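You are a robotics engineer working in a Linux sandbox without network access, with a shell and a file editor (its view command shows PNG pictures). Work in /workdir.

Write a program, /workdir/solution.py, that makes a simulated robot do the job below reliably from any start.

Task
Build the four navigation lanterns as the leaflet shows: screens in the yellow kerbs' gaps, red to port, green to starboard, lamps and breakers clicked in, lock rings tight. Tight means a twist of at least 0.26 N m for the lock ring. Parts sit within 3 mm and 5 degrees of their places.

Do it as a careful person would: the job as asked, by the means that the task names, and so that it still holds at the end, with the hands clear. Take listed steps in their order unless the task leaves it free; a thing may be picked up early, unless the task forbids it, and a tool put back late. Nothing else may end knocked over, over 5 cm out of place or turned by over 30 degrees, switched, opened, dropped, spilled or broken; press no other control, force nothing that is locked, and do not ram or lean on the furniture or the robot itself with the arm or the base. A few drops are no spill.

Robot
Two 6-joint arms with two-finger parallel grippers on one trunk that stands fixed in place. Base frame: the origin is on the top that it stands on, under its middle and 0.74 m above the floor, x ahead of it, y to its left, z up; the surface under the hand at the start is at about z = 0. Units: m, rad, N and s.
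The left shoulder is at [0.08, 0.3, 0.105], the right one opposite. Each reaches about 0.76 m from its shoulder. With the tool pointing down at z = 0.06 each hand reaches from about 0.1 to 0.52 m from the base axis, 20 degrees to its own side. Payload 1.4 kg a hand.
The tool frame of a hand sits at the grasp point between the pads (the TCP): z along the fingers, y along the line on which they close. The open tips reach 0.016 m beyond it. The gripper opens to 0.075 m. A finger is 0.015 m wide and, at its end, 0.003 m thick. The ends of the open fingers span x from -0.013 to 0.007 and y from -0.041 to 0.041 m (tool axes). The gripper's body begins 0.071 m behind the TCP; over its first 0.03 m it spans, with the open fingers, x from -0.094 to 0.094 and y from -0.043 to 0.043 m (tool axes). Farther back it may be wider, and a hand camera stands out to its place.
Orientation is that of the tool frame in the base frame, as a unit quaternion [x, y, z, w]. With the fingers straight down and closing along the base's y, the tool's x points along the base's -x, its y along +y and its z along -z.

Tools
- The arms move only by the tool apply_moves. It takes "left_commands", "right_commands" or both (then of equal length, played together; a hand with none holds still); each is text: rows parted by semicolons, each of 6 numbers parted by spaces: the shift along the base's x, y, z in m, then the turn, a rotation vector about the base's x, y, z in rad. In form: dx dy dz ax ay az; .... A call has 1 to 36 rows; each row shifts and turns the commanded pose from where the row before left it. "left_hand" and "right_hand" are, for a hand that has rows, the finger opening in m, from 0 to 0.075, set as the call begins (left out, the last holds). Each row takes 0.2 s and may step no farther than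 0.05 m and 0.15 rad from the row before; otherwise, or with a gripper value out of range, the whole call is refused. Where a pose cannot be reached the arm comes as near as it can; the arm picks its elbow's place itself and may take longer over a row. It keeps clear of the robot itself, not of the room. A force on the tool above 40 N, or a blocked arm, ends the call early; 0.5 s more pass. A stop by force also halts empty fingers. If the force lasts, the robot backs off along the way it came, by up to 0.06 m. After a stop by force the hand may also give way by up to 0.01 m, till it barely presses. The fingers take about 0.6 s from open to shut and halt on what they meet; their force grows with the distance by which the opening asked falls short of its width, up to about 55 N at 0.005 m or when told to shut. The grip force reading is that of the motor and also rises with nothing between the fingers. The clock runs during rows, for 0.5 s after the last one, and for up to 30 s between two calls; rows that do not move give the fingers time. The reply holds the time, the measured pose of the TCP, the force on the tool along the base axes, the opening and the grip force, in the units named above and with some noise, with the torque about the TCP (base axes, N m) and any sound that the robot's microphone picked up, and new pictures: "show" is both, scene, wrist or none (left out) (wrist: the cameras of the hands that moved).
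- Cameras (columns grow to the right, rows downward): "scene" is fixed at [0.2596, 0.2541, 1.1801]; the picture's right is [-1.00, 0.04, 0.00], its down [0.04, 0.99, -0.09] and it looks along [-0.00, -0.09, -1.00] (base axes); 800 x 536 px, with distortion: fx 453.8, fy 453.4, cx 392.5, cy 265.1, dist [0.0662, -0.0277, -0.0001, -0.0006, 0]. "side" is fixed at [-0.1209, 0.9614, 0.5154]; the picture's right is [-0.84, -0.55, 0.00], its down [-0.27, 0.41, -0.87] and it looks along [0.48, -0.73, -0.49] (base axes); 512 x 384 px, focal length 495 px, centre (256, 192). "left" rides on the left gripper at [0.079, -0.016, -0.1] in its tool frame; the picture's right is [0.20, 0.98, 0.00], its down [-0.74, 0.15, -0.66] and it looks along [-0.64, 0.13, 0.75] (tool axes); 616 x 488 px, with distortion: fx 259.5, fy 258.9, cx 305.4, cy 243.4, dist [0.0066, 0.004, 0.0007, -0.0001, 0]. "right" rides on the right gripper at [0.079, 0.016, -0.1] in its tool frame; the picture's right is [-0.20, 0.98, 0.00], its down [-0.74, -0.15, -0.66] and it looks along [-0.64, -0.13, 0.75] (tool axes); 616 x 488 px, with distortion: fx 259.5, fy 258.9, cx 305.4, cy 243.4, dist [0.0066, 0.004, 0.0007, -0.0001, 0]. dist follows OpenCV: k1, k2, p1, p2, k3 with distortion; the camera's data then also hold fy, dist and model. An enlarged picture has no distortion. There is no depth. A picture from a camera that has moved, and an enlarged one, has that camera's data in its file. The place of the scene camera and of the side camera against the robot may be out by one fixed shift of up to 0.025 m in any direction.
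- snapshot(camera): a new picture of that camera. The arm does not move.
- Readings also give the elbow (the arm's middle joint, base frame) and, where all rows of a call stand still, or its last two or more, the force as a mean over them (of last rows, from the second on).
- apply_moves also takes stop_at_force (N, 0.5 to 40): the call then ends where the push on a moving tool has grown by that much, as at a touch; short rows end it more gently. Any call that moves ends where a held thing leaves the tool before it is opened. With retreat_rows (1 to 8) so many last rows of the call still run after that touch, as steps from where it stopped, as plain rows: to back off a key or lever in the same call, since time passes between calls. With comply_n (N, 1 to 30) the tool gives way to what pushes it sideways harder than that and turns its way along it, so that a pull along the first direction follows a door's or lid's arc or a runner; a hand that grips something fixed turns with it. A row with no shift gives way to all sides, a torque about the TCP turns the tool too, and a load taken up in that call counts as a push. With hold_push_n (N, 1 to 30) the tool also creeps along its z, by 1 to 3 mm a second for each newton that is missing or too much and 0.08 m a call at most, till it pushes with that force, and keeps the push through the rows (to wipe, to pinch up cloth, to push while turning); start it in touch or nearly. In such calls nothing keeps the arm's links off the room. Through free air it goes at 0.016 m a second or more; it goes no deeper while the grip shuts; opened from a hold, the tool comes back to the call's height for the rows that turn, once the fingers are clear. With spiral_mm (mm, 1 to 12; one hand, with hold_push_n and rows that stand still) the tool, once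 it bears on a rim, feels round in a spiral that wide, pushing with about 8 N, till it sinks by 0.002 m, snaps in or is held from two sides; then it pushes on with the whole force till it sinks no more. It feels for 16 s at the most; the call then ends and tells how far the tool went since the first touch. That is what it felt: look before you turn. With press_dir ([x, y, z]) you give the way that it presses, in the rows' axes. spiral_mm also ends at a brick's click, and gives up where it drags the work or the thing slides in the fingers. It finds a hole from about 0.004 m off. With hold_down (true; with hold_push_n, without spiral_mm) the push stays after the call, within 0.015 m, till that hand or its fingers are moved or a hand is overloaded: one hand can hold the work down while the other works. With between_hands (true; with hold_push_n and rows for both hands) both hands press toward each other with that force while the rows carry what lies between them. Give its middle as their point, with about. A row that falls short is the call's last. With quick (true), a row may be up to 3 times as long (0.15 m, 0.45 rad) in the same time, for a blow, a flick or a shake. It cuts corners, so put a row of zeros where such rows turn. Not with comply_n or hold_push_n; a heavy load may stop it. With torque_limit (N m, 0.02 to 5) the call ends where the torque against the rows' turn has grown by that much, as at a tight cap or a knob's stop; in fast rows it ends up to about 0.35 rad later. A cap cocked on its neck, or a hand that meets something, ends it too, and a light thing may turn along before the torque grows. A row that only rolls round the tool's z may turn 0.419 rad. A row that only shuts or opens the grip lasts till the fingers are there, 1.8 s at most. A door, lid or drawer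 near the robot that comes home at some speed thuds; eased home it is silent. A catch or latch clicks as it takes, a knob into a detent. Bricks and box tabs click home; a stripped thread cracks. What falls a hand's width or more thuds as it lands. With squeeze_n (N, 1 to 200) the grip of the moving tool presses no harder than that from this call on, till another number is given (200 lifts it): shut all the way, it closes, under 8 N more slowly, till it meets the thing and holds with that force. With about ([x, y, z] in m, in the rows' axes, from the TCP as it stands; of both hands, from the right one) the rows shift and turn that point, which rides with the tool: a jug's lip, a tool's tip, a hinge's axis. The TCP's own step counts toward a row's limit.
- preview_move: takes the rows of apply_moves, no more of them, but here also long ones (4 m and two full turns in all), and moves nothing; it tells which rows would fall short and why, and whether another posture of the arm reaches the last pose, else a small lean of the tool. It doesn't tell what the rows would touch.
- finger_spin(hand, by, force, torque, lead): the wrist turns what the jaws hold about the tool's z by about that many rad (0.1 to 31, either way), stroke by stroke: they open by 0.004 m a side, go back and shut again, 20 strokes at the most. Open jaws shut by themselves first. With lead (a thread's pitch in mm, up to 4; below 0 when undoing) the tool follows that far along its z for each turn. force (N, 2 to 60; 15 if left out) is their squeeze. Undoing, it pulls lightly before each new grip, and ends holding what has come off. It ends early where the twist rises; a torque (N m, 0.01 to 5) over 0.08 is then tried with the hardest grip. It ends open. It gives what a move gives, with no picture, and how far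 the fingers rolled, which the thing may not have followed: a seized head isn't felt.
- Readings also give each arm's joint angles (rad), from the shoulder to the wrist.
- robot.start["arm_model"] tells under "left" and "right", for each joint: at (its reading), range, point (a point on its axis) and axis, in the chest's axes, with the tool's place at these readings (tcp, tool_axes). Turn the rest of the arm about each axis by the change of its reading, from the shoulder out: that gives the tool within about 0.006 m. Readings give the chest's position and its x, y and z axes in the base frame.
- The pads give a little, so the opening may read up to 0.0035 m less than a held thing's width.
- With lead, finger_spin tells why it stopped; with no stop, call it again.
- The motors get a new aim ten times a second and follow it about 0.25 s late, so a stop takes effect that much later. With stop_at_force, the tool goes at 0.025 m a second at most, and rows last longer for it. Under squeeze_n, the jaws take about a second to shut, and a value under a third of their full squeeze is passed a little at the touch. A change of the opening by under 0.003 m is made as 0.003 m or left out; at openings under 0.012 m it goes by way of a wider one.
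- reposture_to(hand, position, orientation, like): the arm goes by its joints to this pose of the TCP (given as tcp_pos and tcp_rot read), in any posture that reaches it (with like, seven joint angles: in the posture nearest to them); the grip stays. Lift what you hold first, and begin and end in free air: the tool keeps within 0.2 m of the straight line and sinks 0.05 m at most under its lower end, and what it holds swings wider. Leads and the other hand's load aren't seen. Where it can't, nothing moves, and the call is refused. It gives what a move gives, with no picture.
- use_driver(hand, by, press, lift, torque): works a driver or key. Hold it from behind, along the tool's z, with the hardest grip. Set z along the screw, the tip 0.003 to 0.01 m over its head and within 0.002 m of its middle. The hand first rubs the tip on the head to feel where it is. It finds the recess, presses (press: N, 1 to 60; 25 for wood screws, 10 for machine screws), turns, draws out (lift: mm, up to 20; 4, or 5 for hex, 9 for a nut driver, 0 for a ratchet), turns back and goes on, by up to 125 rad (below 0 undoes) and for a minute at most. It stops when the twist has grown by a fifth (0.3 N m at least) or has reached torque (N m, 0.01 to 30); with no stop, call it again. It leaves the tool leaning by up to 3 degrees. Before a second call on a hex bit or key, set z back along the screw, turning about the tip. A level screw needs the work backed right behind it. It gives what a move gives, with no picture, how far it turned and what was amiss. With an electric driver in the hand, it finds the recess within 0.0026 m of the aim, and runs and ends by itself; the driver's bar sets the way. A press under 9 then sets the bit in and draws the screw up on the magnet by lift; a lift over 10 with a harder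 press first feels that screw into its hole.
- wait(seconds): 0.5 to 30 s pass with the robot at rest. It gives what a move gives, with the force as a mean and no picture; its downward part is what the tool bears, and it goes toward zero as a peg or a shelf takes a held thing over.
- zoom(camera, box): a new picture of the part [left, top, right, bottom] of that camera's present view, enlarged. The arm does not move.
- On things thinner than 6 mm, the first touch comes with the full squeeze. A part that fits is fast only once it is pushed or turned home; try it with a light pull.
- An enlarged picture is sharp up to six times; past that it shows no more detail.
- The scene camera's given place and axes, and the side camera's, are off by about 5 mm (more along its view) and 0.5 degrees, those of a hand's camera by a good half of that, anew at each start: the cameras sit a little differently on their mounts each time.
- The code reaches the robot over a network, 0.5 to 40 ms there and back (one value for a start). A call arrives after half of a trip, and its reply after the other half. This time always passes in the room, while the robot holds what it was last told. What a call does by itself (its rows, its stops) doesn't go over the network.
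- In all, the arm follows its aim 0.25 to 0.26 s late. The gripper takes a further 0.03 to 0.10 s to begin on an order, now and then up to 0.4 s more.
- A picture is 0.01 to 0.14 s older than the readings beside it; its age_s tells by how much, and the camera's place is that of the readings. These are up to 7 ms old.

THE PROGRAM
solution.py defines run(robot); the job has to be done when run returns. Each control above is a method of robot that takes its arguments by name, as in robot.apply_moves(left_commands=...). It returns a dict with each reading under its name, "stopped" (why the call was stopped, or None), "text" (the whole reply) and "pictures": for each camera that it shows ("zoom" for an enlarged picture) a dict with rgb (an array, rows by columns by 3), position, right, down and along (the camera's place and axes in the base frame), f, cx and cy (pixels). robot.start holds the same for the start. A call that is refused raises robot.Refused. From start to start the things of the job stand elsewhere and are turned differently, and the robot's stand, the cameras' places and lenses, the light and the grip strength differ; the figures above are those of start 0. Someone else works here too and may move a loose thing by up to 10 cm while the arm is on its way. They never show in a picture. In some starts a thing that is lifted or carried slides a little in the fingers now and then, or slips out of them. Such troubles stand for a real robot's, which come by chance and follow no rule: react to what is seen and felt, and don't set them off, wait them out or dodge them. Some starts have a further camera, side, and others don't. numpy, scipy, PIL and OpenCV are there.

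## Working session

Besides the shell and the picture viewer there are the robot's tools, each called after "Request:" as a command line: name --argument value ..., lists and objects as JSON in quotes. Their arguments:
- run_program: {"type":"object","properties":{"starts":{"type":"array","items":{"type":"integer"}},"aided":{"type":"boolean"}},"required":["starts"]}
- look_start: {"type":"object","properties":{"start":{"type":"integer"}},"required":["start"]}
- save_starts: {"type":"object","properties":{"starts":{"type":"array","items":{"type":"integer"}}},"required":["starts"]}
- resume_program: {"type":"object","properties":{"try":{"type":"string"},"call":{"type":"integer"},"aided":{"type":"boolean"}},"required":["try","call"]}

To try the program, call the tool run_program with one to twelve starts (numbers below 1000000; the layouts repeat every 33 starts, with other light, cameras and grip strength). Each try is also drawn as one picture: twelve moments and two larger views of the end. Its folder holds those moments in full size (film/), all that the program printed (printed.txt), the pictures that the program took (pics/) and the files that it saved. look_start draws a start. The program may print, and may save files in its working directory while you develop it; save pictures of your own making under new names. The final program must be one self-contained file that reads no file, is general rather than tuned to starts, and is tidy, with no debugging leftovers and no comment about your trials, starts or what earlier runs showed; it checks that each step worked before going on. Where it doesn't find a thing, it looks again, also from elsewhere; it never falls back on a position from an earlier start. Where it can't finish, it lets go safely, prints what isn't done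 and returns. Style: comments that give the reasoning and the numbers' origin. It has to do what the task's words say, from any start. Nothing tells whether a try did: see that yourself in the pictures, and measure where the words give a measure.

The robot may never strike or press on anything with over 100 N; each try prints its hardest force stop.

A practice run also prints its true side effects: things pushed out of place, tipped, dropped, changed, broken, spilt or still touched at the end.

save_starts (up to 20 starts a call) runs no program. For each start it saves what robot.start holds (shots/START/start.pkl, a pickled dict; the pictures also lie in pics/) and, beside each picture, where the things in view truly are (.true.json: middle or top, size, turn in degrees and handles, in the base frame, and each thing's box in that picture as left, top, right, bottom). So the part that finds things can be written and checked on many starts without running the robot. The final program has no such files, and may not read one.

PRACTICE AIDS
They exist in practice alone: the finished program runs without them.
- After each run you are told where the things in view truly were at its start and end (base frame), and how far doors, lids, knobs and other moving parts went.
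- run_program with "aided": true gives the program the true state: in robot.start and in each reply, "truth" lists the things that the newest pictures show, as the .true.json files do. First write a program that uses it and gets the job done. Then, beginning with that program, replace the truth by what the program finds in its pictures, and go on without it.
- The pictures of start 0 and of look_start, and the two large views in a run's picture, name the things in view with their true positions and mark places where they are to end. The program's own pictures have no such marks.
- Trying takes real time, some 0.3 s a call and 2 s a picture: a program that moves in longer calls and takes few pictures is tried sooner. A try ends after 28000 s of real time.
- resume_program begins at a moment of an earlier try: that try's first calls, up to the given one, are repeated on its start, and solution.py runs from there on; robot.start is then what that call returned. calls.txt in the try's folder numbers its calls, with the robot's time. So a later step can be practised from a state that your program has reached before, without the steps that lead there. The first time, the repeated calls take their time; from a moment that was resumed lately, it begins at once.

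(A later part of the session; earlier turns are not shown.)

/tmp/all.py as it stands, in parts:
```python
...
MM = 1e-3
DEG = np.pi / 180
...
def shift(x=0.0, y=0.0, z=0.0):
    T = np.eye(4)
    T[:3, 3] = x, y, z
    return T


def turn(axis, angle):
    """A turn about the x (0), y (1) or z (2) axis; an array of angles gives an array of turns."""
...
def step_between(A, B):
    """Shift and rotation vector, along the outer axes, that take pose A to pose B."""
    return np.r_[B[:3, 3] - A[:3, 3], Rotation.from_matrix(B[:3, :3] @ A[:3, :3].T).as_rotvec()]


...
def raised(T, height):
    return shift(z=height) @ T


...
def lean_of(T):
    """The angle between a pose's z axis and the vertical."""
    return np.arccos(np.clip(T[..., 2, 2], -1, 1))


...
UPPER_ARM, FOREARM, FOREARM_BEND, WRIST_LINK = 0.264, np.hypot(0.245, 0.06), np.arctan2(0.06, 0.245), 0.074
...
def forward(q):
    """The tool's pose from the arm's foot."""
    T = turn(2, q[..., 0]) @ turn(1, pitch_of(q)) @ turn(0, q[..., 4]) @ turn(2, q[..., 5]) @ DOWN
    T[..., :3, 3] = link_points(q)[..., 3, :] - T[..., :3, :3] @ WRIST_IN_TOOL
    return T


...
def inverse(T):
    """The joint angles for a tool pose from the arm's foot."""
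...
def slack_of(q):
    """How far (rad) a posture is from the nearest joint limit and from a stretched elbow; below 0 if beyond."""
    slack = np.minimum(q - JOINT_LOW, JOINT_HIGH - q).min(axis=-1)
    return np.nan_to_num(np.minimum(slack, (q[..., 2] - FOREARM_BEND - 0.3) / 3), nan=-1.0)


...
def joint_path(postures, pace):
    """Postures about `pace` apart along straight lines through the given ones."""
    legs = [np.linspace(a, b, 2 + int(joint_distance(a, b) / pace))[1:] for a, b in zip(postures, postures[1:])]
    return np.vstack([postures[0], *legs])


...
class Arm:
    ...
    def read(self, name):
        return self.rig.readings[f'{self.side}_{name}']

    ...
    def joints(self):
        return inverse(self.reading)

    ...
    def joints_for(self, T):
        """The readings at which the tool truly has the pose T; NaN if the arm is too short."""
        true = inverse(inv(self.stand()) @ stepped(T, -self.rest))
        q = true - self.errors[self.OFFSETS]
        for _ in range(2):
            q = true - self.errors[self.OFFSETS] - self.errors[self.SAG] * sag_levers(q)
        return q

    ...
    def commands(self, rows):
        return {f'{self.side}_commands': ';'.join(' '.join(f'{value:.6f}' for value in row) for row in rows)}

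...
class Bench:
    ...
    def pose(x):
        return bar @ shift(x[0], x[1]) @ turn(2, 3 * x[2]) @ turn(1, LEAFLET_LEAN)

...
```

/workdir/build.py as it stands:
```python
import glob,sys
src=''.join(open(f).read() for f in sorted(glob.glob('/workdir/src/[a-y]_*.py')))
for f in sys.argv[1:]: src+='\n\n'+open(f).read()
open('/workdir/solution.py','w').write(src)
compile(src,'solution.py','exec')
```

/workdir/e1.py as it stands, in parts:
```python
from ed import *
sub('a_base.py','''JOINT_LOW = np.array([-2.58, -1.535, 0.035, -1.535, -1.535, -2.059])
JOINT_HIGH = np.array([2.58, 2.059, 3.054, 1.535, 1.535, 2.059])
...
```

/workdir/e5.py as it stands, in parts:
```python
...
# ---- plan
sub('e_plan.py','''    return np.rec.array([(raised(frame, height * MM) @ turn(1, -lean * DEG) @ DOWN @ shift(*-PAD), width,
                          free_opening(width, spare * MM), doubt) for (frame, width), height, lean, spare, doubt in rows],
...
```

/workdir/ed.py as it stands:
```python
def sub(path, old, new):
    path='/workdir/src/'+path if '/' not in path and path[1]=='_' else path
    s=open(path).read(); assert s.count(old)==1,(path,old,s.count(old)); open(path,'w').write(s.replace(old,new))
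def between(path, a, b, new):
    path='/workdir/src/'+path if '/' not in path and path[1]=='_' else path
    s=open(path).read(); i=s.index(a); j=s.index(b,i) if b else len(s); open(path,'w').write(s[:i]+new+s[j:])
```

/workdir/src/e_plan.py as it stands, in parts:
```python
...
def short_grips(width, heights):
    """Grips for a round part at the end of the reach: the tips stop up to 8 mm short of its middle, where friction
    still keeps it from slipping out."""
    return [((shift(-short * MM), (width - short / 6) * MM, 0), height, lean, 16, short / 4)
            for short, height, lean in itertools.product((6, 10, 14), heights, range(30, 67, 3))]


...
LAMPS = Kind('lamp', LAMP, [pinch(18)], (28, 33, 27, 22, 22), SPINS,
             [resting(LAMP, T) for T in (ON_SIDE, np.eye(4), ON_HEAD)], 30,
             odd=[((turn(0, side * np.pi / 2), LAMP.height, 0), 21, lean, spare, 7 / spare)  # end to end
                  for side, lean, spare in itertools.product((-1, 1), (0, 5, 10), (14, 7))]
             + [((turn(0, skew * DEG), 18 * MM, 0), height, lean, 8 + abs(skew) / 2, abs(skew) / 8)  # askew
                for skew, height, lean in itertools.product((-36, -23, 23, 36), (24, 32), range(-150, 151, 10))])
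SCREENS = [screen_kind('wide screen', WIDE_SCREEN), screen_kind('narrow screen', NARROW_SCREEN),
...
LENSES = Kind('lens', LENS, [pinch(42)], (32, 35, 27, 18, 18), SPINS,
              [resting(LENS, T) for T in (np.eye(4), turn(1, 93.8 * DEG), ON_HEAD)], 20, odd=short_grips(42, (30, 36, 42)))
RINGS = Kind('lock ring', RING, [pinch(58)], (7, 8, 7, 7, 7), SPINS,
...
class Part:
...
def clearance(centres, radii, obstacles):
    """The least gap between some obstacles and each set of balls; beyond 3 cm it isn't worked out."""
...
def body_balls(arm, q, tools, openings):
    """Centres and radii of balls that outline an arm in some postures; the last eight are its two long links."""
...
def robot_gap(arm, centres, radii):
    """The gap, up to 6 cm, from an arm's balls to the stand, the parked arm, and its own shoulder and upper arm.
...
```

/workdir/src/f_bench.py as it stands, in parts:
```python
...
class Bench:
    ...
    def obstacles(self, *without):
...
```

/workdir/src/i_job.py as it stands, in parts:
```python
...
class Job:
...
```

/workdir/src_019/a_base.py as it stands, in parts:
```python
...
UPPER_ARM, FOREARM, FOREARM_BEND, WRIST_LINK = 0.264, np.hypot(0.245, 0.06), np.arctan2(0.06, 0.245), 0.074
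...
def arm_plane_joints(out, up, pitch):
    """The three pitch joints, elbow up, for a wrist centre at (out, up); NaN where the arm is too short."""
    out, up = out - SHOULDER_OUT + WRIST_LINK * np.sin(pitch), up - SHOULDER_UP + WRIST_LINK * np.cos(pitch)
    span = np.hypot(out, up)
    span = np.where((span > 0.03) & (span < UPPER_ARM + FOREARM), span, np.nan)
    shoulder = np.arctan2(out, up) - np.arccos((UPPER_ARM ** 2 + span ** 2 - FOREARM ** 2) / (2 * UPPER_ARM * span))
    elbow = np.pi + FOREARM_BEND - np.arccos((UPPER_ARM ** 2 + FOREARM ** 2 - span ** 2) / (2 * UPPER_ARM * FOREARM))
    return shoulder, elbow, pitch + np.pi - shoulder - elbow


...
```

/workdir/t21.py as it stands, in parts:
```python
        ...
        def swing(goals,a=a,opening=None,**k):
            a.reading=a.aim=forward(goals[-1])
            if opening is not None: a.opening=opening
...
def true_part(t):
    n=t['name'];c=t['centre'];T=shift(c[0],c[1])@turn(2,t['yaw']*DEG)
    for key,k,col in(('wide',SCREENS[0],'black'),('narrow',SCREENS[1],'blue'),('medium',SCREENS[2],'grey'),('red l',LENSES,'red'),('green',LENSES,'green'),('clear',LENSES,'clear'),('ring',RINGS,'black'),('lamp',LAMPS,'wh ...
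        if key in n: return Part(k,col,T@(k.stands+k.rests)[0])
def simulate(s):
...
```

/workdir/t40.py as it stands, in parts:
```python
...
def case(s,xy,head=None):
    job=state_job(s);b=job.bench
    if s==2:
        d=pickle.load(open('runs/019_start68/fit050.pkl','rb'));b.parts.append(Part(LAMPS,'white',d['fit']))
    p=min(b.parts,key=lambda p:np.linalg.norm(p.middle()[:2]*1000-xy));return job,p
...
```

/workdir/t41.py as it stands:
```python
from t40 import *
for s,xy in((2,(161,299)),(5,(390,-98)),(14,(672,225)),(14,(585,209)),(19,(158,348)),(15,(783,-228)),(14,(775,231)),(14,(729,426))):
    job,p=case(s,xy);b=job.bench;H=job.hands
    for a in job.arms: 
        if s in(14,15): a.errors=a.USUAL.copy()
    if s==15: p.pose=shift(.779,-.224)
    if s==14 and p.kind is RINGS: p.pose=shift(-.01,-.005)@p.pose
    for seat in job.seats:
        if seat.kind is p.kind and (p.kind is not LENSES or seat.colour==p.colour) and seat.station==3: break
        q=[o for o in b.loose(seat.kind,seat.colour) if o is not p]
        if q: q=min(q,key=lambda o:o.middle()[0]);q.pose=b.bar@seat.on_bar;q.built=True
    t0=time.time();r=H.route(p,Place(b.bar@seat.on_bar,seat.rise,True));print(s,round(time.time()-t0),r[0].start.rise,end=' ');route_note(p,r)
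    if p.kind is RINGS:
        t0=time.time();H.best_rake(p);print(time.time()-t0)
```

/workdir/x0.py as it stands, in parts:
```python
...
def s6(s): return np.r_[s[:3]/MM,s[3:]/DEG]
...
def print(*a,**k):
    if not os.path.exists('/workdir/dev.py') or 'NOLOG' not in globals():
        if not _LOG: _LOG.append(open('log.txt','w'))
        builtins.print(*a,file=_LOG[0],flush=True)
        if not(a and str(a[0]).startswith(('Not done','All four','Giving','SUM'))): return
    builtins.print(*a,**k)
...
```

```bash
cd /workdir && cat > t42.py <<'E'
from t40 import *
def explain(job,p,ai,rise,n=3,filt=None):
    arm=job.arms[ai];g=p.kind.odd_grips;obs=job.bench.obstacles(p)
    tools=((p.pose@p.kind.symmetries)[None]@g.pose[:,None]);op=np.broadcast_to(g.opening[:,None],tools.shape[:2]).ravel();db=np.broadcast_to(g.doubt[:,None],tools.shape[:2]).ravel();tools=tools.reshape(-1,4,4)
    ok=(np.abs(tools[:,2,1])<.28)&(lean_of(tools)>105*DEG);tools,op,db=tools[ok],op[ok],db[ok]
    q=arm.joints_for(tools);qo=arm.joints_for(raised(tools,rise));sl=np.minimum(slack_of(q),slack_of(qo))/DEG;ok=sl>-3
    tools,op,db,q,qo,sl=(a[ok] for a in(tools,op,db,q,qo,sl))
    c,r=body_balls(arm,q,tools,op);ab=c[...,2]-r
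    G=np.c_[sl,clearance(c,r,obs)/MM,ab[:,:16].min(1)/MM,ab[:,16:].min(1)/MM,robot_gap(arm,c,r)/MM,robot_gap(arm,*body_balls(arm,qo,raised(tools,rise),.075))/MM]
    m=(G/[1.2,2.5,.83,2.5,8,8]).min(axis=1)
    for i in np.argsort(-m)[:n]:
        print('    slack,obs,tips,rest,own,ownover',G[i],'lean',round(180-lean_of(tools[i])/DEG),'open',round(op[i]/MM),'doubt',round(db[i],1),'q',q[i]/DEG,'low',ab[i,16:].argmin()+16)
if __name__=='__main__':
  for s,xy,ai in((2,(161,299),0),(5,(390,-98),1),(19,(158,348),0),(15,(783,-228),1)):
    job,p=case(s,xy);b=job.bench
    if s==15:
        p.pose=shift(.779,-.224);b.parts=[p]
        for a in job.arms: a.errors=a.USUAL.copy()
    print(s);explain(job,p,ai,.016,4)
E
python t42.py
```

```text
2
    slack,obs,tips,rest,own,ownover [19.3  6.2  1.4 12.0  7.8  9.7] lean 20 open 44 doubt 4.5 q [ 14.5  -2.6 139.5  62.4  -4.5  12.4] low 17
    slack,obs,tips,rest,own,ownover [19.6  3.1  0.9  8.5 19.8  6.8] lean 30 open 56 doubt 0.5 q [ 47.3  -1.8 145.4  61.8 -16.6  30.8] low 17
    slack,obs,tips,rest,own,ownover [19.6  4.3  0.9  8.5 22.6  6.8] lean 30 open 49 doubt 1.0 q [ 47.3  -1.8 145.4  61.8 -16.6  30.8] low 17
    slack,obs,tips,rest,own,ownover [20.1  4.4  1.2 10.3 17.1  2.1] lean 25 open 56 doubt 0.5 q [ 44.9  -7.8 146.9  61.1 -14.8  34.2] low 17
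5
    slack,obs,tips,rest,own,ownover [22.7 -4.3 -1.2 11.4 60.0 60.0] lean 33 open 25 doubt 1.6 q [ 21.6  23.3 101.2  40.7  30.9  36.7] low 19
    slack,obs,tips,rest,own,ownover [20.8 -4.4 -1.0 12.2 60.0 60.0] lean 29 open 25 doubt 1.6 q [23.1 26.3 95.5 47.1 27.5 37.2] low 19
    slack,obs,tips,rest,own,ownover [18.8 -4.6 -0.7 13.0 60.0 60.0] lean 25 open 25 doubt 1.6 q [24.6 29.6 89.7 53.3 24.3 37.5] low 19
    slack,obs,tips,rest,own,ownover [16.8 -4.7 -0.4 13.7 60.0 60.0] lean 21 open 25 doubt 1.6 q [26.0 33.2 83.7 59.4 21.1 37.6] low 19
19
    slack,obs,tips,rest,own,ownover [20.2  1.1  2.4 10.0  2.4  2.6] lean 30 open 25 doubt 1.6 q [-30.3  -1.6 145.8  61.1  14.2 -24.7] low 17
    slack,obs,tips,rest,own,ownover [20.9 30.0  2.9 13.5 13.0  1.5] lean 20 open 44 doubt 4.5 q [ 55.7 -10.5 146.4  60.4  -8.2  29.0] low 17
    slack,obs,tips,rest,own,ownover [19.5 30.0  2.4 10.0  8.0  1.4] lean 30 open 44 doubt 4.5 q [ 59.5   1.7 142.7  62.0 -10.9  23.9] low 17
    slack,obs,tips,rest,own,ownover [20.1 30.0  2.4 10.0  3.4  1.0] lean 30 open 38 doubt 2.9 q [ 67.9  -1.7 145.7  61.2 -12.9  28.1] low 17
15
    slack,obs,tips,rest,own,ownover [ 0.5 14.4 35.5  6.4 60.0 60.0] lean 60 open 56 doubt 3.5 q [ 7.5 65.6 36.7 15.2 -6.6 -3.8] low 133
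    slack,obs,tips,rest,own,ownover [ 1.1 12.0 29.5  0.4 60.0 60.0] lean 60 open 56 doubt 3.5 q [ 7.5 65.6 37.9 13.9 -6.6 -3.8] low 133
    slack,obs,tips,rest,own,ownover [ 0.5 30.0 29.5  0.4 60.0 60.0] lean 60 open 56 doubt 3.5 q [ 3.8 66.4 36.4 15.0  9.7  5.7] low 133
    slack,obs,tips,rest,own,ownover [-0.1 30.0 35.5  6.4 60.0 60.0] lean 60 open 56 doubt 3.5 q [ 3.8 66.4 35.1 16.3  9.7  5.7] low 133
```

```bash
cd /workdir && python - <<'E'
from ed import *
sub('t21.py',"return Part(k,col,T@(k.stands+k.rests)[0])","return Part(k,col,T@turn(2,np.pi*(k is LAMPS))@(k.stands+k.rests)[0])")
sub('e_plan.py','itertools.product((-36, -23, 23, 36), (24, 32), range(-150, 151, 10))','itertools.product((-42, -32, -23, 23, 32, 42), (22, 34), range(-150, 151, 6))')
sub('e_plan.py','short_grips(42, (30, 36, 42))','short_grips(42, (32, 38, 44))')
sub('e_plan.py','range(30, 67, 3)','range(30, 67, 2)')
E
cat > x7.py <<'E'
def run(robot):
    job=Job(robot);a=job.arms[0]
    for b in (.3,.25,.2,.15,.1,.05):
        for q0,q1 in ((0,.9),(.3,1.1)):
            g=np.array([q0,q1,FOREARM_BEND+b,.25,0,0]);path=joint_path([inverse(a.aim),g],.06)
            poses=forward(path[np.linspace(0,len(path)-1,min(len(path),37)).round().astype(int)])
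            t=robot.preview_move(**a.commands([step_between(A,B) for A,B in zip(poses,poses[1:])]))['text']
            builtins.print(b,q1,t[:230].replace('\n',' | '))
    a.swing([np.array([0.5,.3,1.3,.6,0,0])])
    for b in (.5,.3,.25,.2,.15,.1):
        g=np.array([0.5,.8,FOREARM_BEND+b,.25,0,0])
        try: a.swing([g])
        except Trouble as e: builtins.print(e)
        builtins.print(b,(a.joints()-g)/DEG,s6(step_between(forward(g),a.reading)),a.read('joint angles'))
E
python build.py x0.py x7.py; python t41.py
```

```text
2 4 0.035    white lamp 1.00 [159.4 300.0   7.1] [('L', 18, 18, 18, 5.2, 27.6, 228, 537), ('L', 45, 45, 18, 0.0, 9.6, 267, 523), ('L', 0, 0, 18, 0.0, 8.1, 331, 114)]
5 5 0.035    white lamp 1.00 [390.0 -98.0   8.8] [('R', 0, 0, 18, 5.2, 18.5, 251, 6), ('L', 45, 45, 18, 0.0, 9.4, 233, 17), ('R', 0, 0, 18, 0.0, 8.2, 341, -391)]
14 5 0.035    white lamp 0.80 [672.5 225.3   8.6] [('L', 40, 40, 18, 0.8, 23.8, 212, 190), ('R', 45, 45, 18, 0.0, 11.4, 233, -156), ('R', 14, 14, 18, 0.0, 8.0, 325, 62)]
14 5 0.035    white lamp 0.78 [585.5 208.8   8.6] [('L', 30, 30, 18, 4.0, 18.3, 337, 278), ('L', 45, 45, 18, 0.0, 9.4, 319, 288), ('L', 0, 0, 18, 0.0, 7.4, 325, 62)]
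19 5 0.035    white lamp 0.57 [157.6 347.5   8.6] [('L', 12, 12, 18, 5.2, 29.6, 193, 8), ('L', 45, 45, 18, 0.0, 11.9, 122, -63), ('R', 0, 0, 18, 0.0, 7.8, 346, -279)]
15 2 0.035    green lens 0.90 [ 779.0 -224.0   25.0] [('R', 62, 62, 40, 3.5, 28.3, 379, -351), ('R', 14, 14, 42, 0.0, 7.9, 511, -250)]
14 0 0.016    black lock ring 0.95 [764.9 225.7   7.1] [('L', 0, 0, 58, 0.0, 999.0, 325, 62)]
   rake 7.4 left [751.9 227.1  13.3 653.7 189.5  18.0] [55.0 50.0 45.0 40.0 35.0 35.0 30.0] [-1.5 63.2 54.6  4.7 -3.7 87.4]
0.9694766998291016
14 2 0.035    black lock ring 0.94 [718.7 420.9   7.1] [('L', 48, 48, 56, 2.5, 20.1, 372, 405), ('L', 0, 0, 58, 0.0, 8.4, 325, 62)]
   rake 6.1 left [707.6 418.9  15.4 627.7 349.6  18.6] [45.0 40.0 35.0 35.0 30.0 25.0 25.0] [  5.7  57.3  58.0  17.2   3.4 -86.7]
0.9672360420227051
```

Request:
run_program --starts '[0]'

```text
start 0: the program ran to its end; ended at 12 s after 21 calls; force stops 0; side effects: none; picture: runs/020_start0/film.png
truly, at the start (base frame, m): wide light screen middle [0.436, 0.162, 0.018], turned -22.0 degrees; red lantern lens middle [0.078, -0.13, 0.025], turned -29.0 degrees; narrow light screen middle [0.336, 0.421, 0.018], turned 101.0 degrees; clear lantern lens middle [0.168, -0.327, 0.025], turned -142.0 degrees; medium light screen middle [0.452, 0.262, 0.018], turned -5.0 degrees; clear lantern lens middle [0.426, -0.107, 0.025], turned 179.0 degrees; wide light screen middle [0.536, 0.557, 0.018], turned -36.0 degrees; green lantern lens middle [0.535, -0.146, 0.025], turned -108.0 degrees; lantern lamp middle [0.424, 0.316, 0.009], turned -1.0 degrees; lock ring middle [0.148, 0.157, 0.007], turned -25.0 degrees; three amp blade breaker middle [0.291, -0.354, 0.022], turned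 -107.0 degrees; lantern lamp middle [0.517, 0.427, 0.009], turned -28.0 degrees; lock ring middle [0.224, 0.564, 0.007], turned 78.0 degrees; ten amp blade breaker middle [0.317, -0.268, 0.022], turned -107.0 degrees; lantern lamp middle [0.34, 0.369, 0.009], turned -29.0 degrees; lock ring middle [0.395, 0.541, 0.007], turned 125.0 degrees
truly, at the end (base frame, m): wide light screen middle [0.436, 0.162, 0.018], turned -22.0 degrees; red lantern lens middle [0.078, -0.13, 0.025], turned -29.0 degrees; narrow light screen middle [0.336, 0.421, 0.018], turned 101.0 degrees; clear lantern lens middle [0.168, -0.327, 0.025], turned -142.0 degrees; medium light screen middle [0.452, 0.262, 0.018], turned -5.0 degrees; clear lantern lens middle [0.426, -0.107, 0.025], turned 179.0 degrees; wide light screen middle [0.536, 0.557, 0.018], turned -36.0 degrees; green lantern lens middle [0.535, -0.146, 0.025], turned -108.0 degrees; lantern lamp middle [0.424, 0.316, 0.009], turned -1.0 degrees; lock ring middle [0.148, 0.157, 0.007], turned -25.0 degrees; three amp blade breaker middle [0.291, -0.354, 0.022], turned -107.0 degrees; lantern lamp middle [0.517, 0.427, 0.009], turned -28.0 degrees; lock ring middle [0.224, 0.564, 0.007], turned 78.0 degrees; ten amp blade breaker middle [0.317, -0.268, 0.022], turned -107.0 degrees; lantern lamp middle [0.34, 0.369, 0.009], turned -29.0 degrees; lock ring middle [0.395, 0.541, 0.007], turned 125.0 degrees
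0.3 0.9 every row is in reach
0.3 1.1 every row is in reach
0.25 0.9 every row is in reach
0.25 1.1 every row is in reach
0.2 0.9 every row is in reach
0.2 1.1 every row is in reach
0.15 0.9 every row is in reach
0.15 1.1 every row is in reach
0.1 0.9 every row is in reach
0.1 1.1 every row is in reach
0.05 0.9 every row is in reach
0.05 1.1 every row is in reach
0.5 [-0.1 -0.7  0.6 -0.3  0.2  0.2] [-1.1 -1.6  4.2  0.1 -0.4  0.1] [-0.499, 0.787, 0.0, 0.752, 0.244, 1.573, 0.002]
0.3 [-0.0 -0.6  1.5 -1.0 -0.2  0.1] [ 0.3 -0.5 -1.8 -0.0 -0.0 -0.2] [-0.499, 0.789, 0.0, 0.567, 0.234, 1.569, 0.002]
0.25 [-0.0 -0.2 -0.2  0.1  0.1 -0.1] [-1.1 -0.4  3.1  0.2 -0.2  0.1] [-0.499, 0.794, 0.0, 0.49, 0.25, 1.574, -0.002]
0.2 [ 0.0  1.1 -2.2  2.9  0.0  0.1] [-0.3  0.1 -6.5 -0.9  1.5  0.0] [-0.501, 0.819, 0.0, 0.4, 0.302, 1.571, 0.0]
the left arm stopped: out of reach
0.15 [ 0.0  5.4 -3.9  4.4  0.2  0.1] [ 15.3   8.9 -48.7  -2.9   5.1   0.2] [-0.501, 0.895, 0.0, 0.318, 0.328, 1.573, 0.002]
the left arm stopped: out of reach
0.1 [-0.1  nan  nan  nan  0.1  0.1] [-0.9 -1.5  1.4 -0.3  0.2  0.0] [-0.499, 0.84, 0.0, 0.246, 0.312, 1.573, 0.002]
```

```bash
cd /workdir && python - <<'E'
from ed import *
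sub('a_base.py','''    span = np.where((span > 0.03) & (span < UPPER_ARM + FOREARM), span, np.nan)
''','''    most = UPPER_ARM + FOREARM - 1e-6  # noise may put a stretched arm's reading a little beyond that
    span = np.where((span > 0.03) & (span < most + 5 * MM), np.minimum(span, most), np.nan)
''')
E
python build.py x0.py
```

```text
(no output)
```

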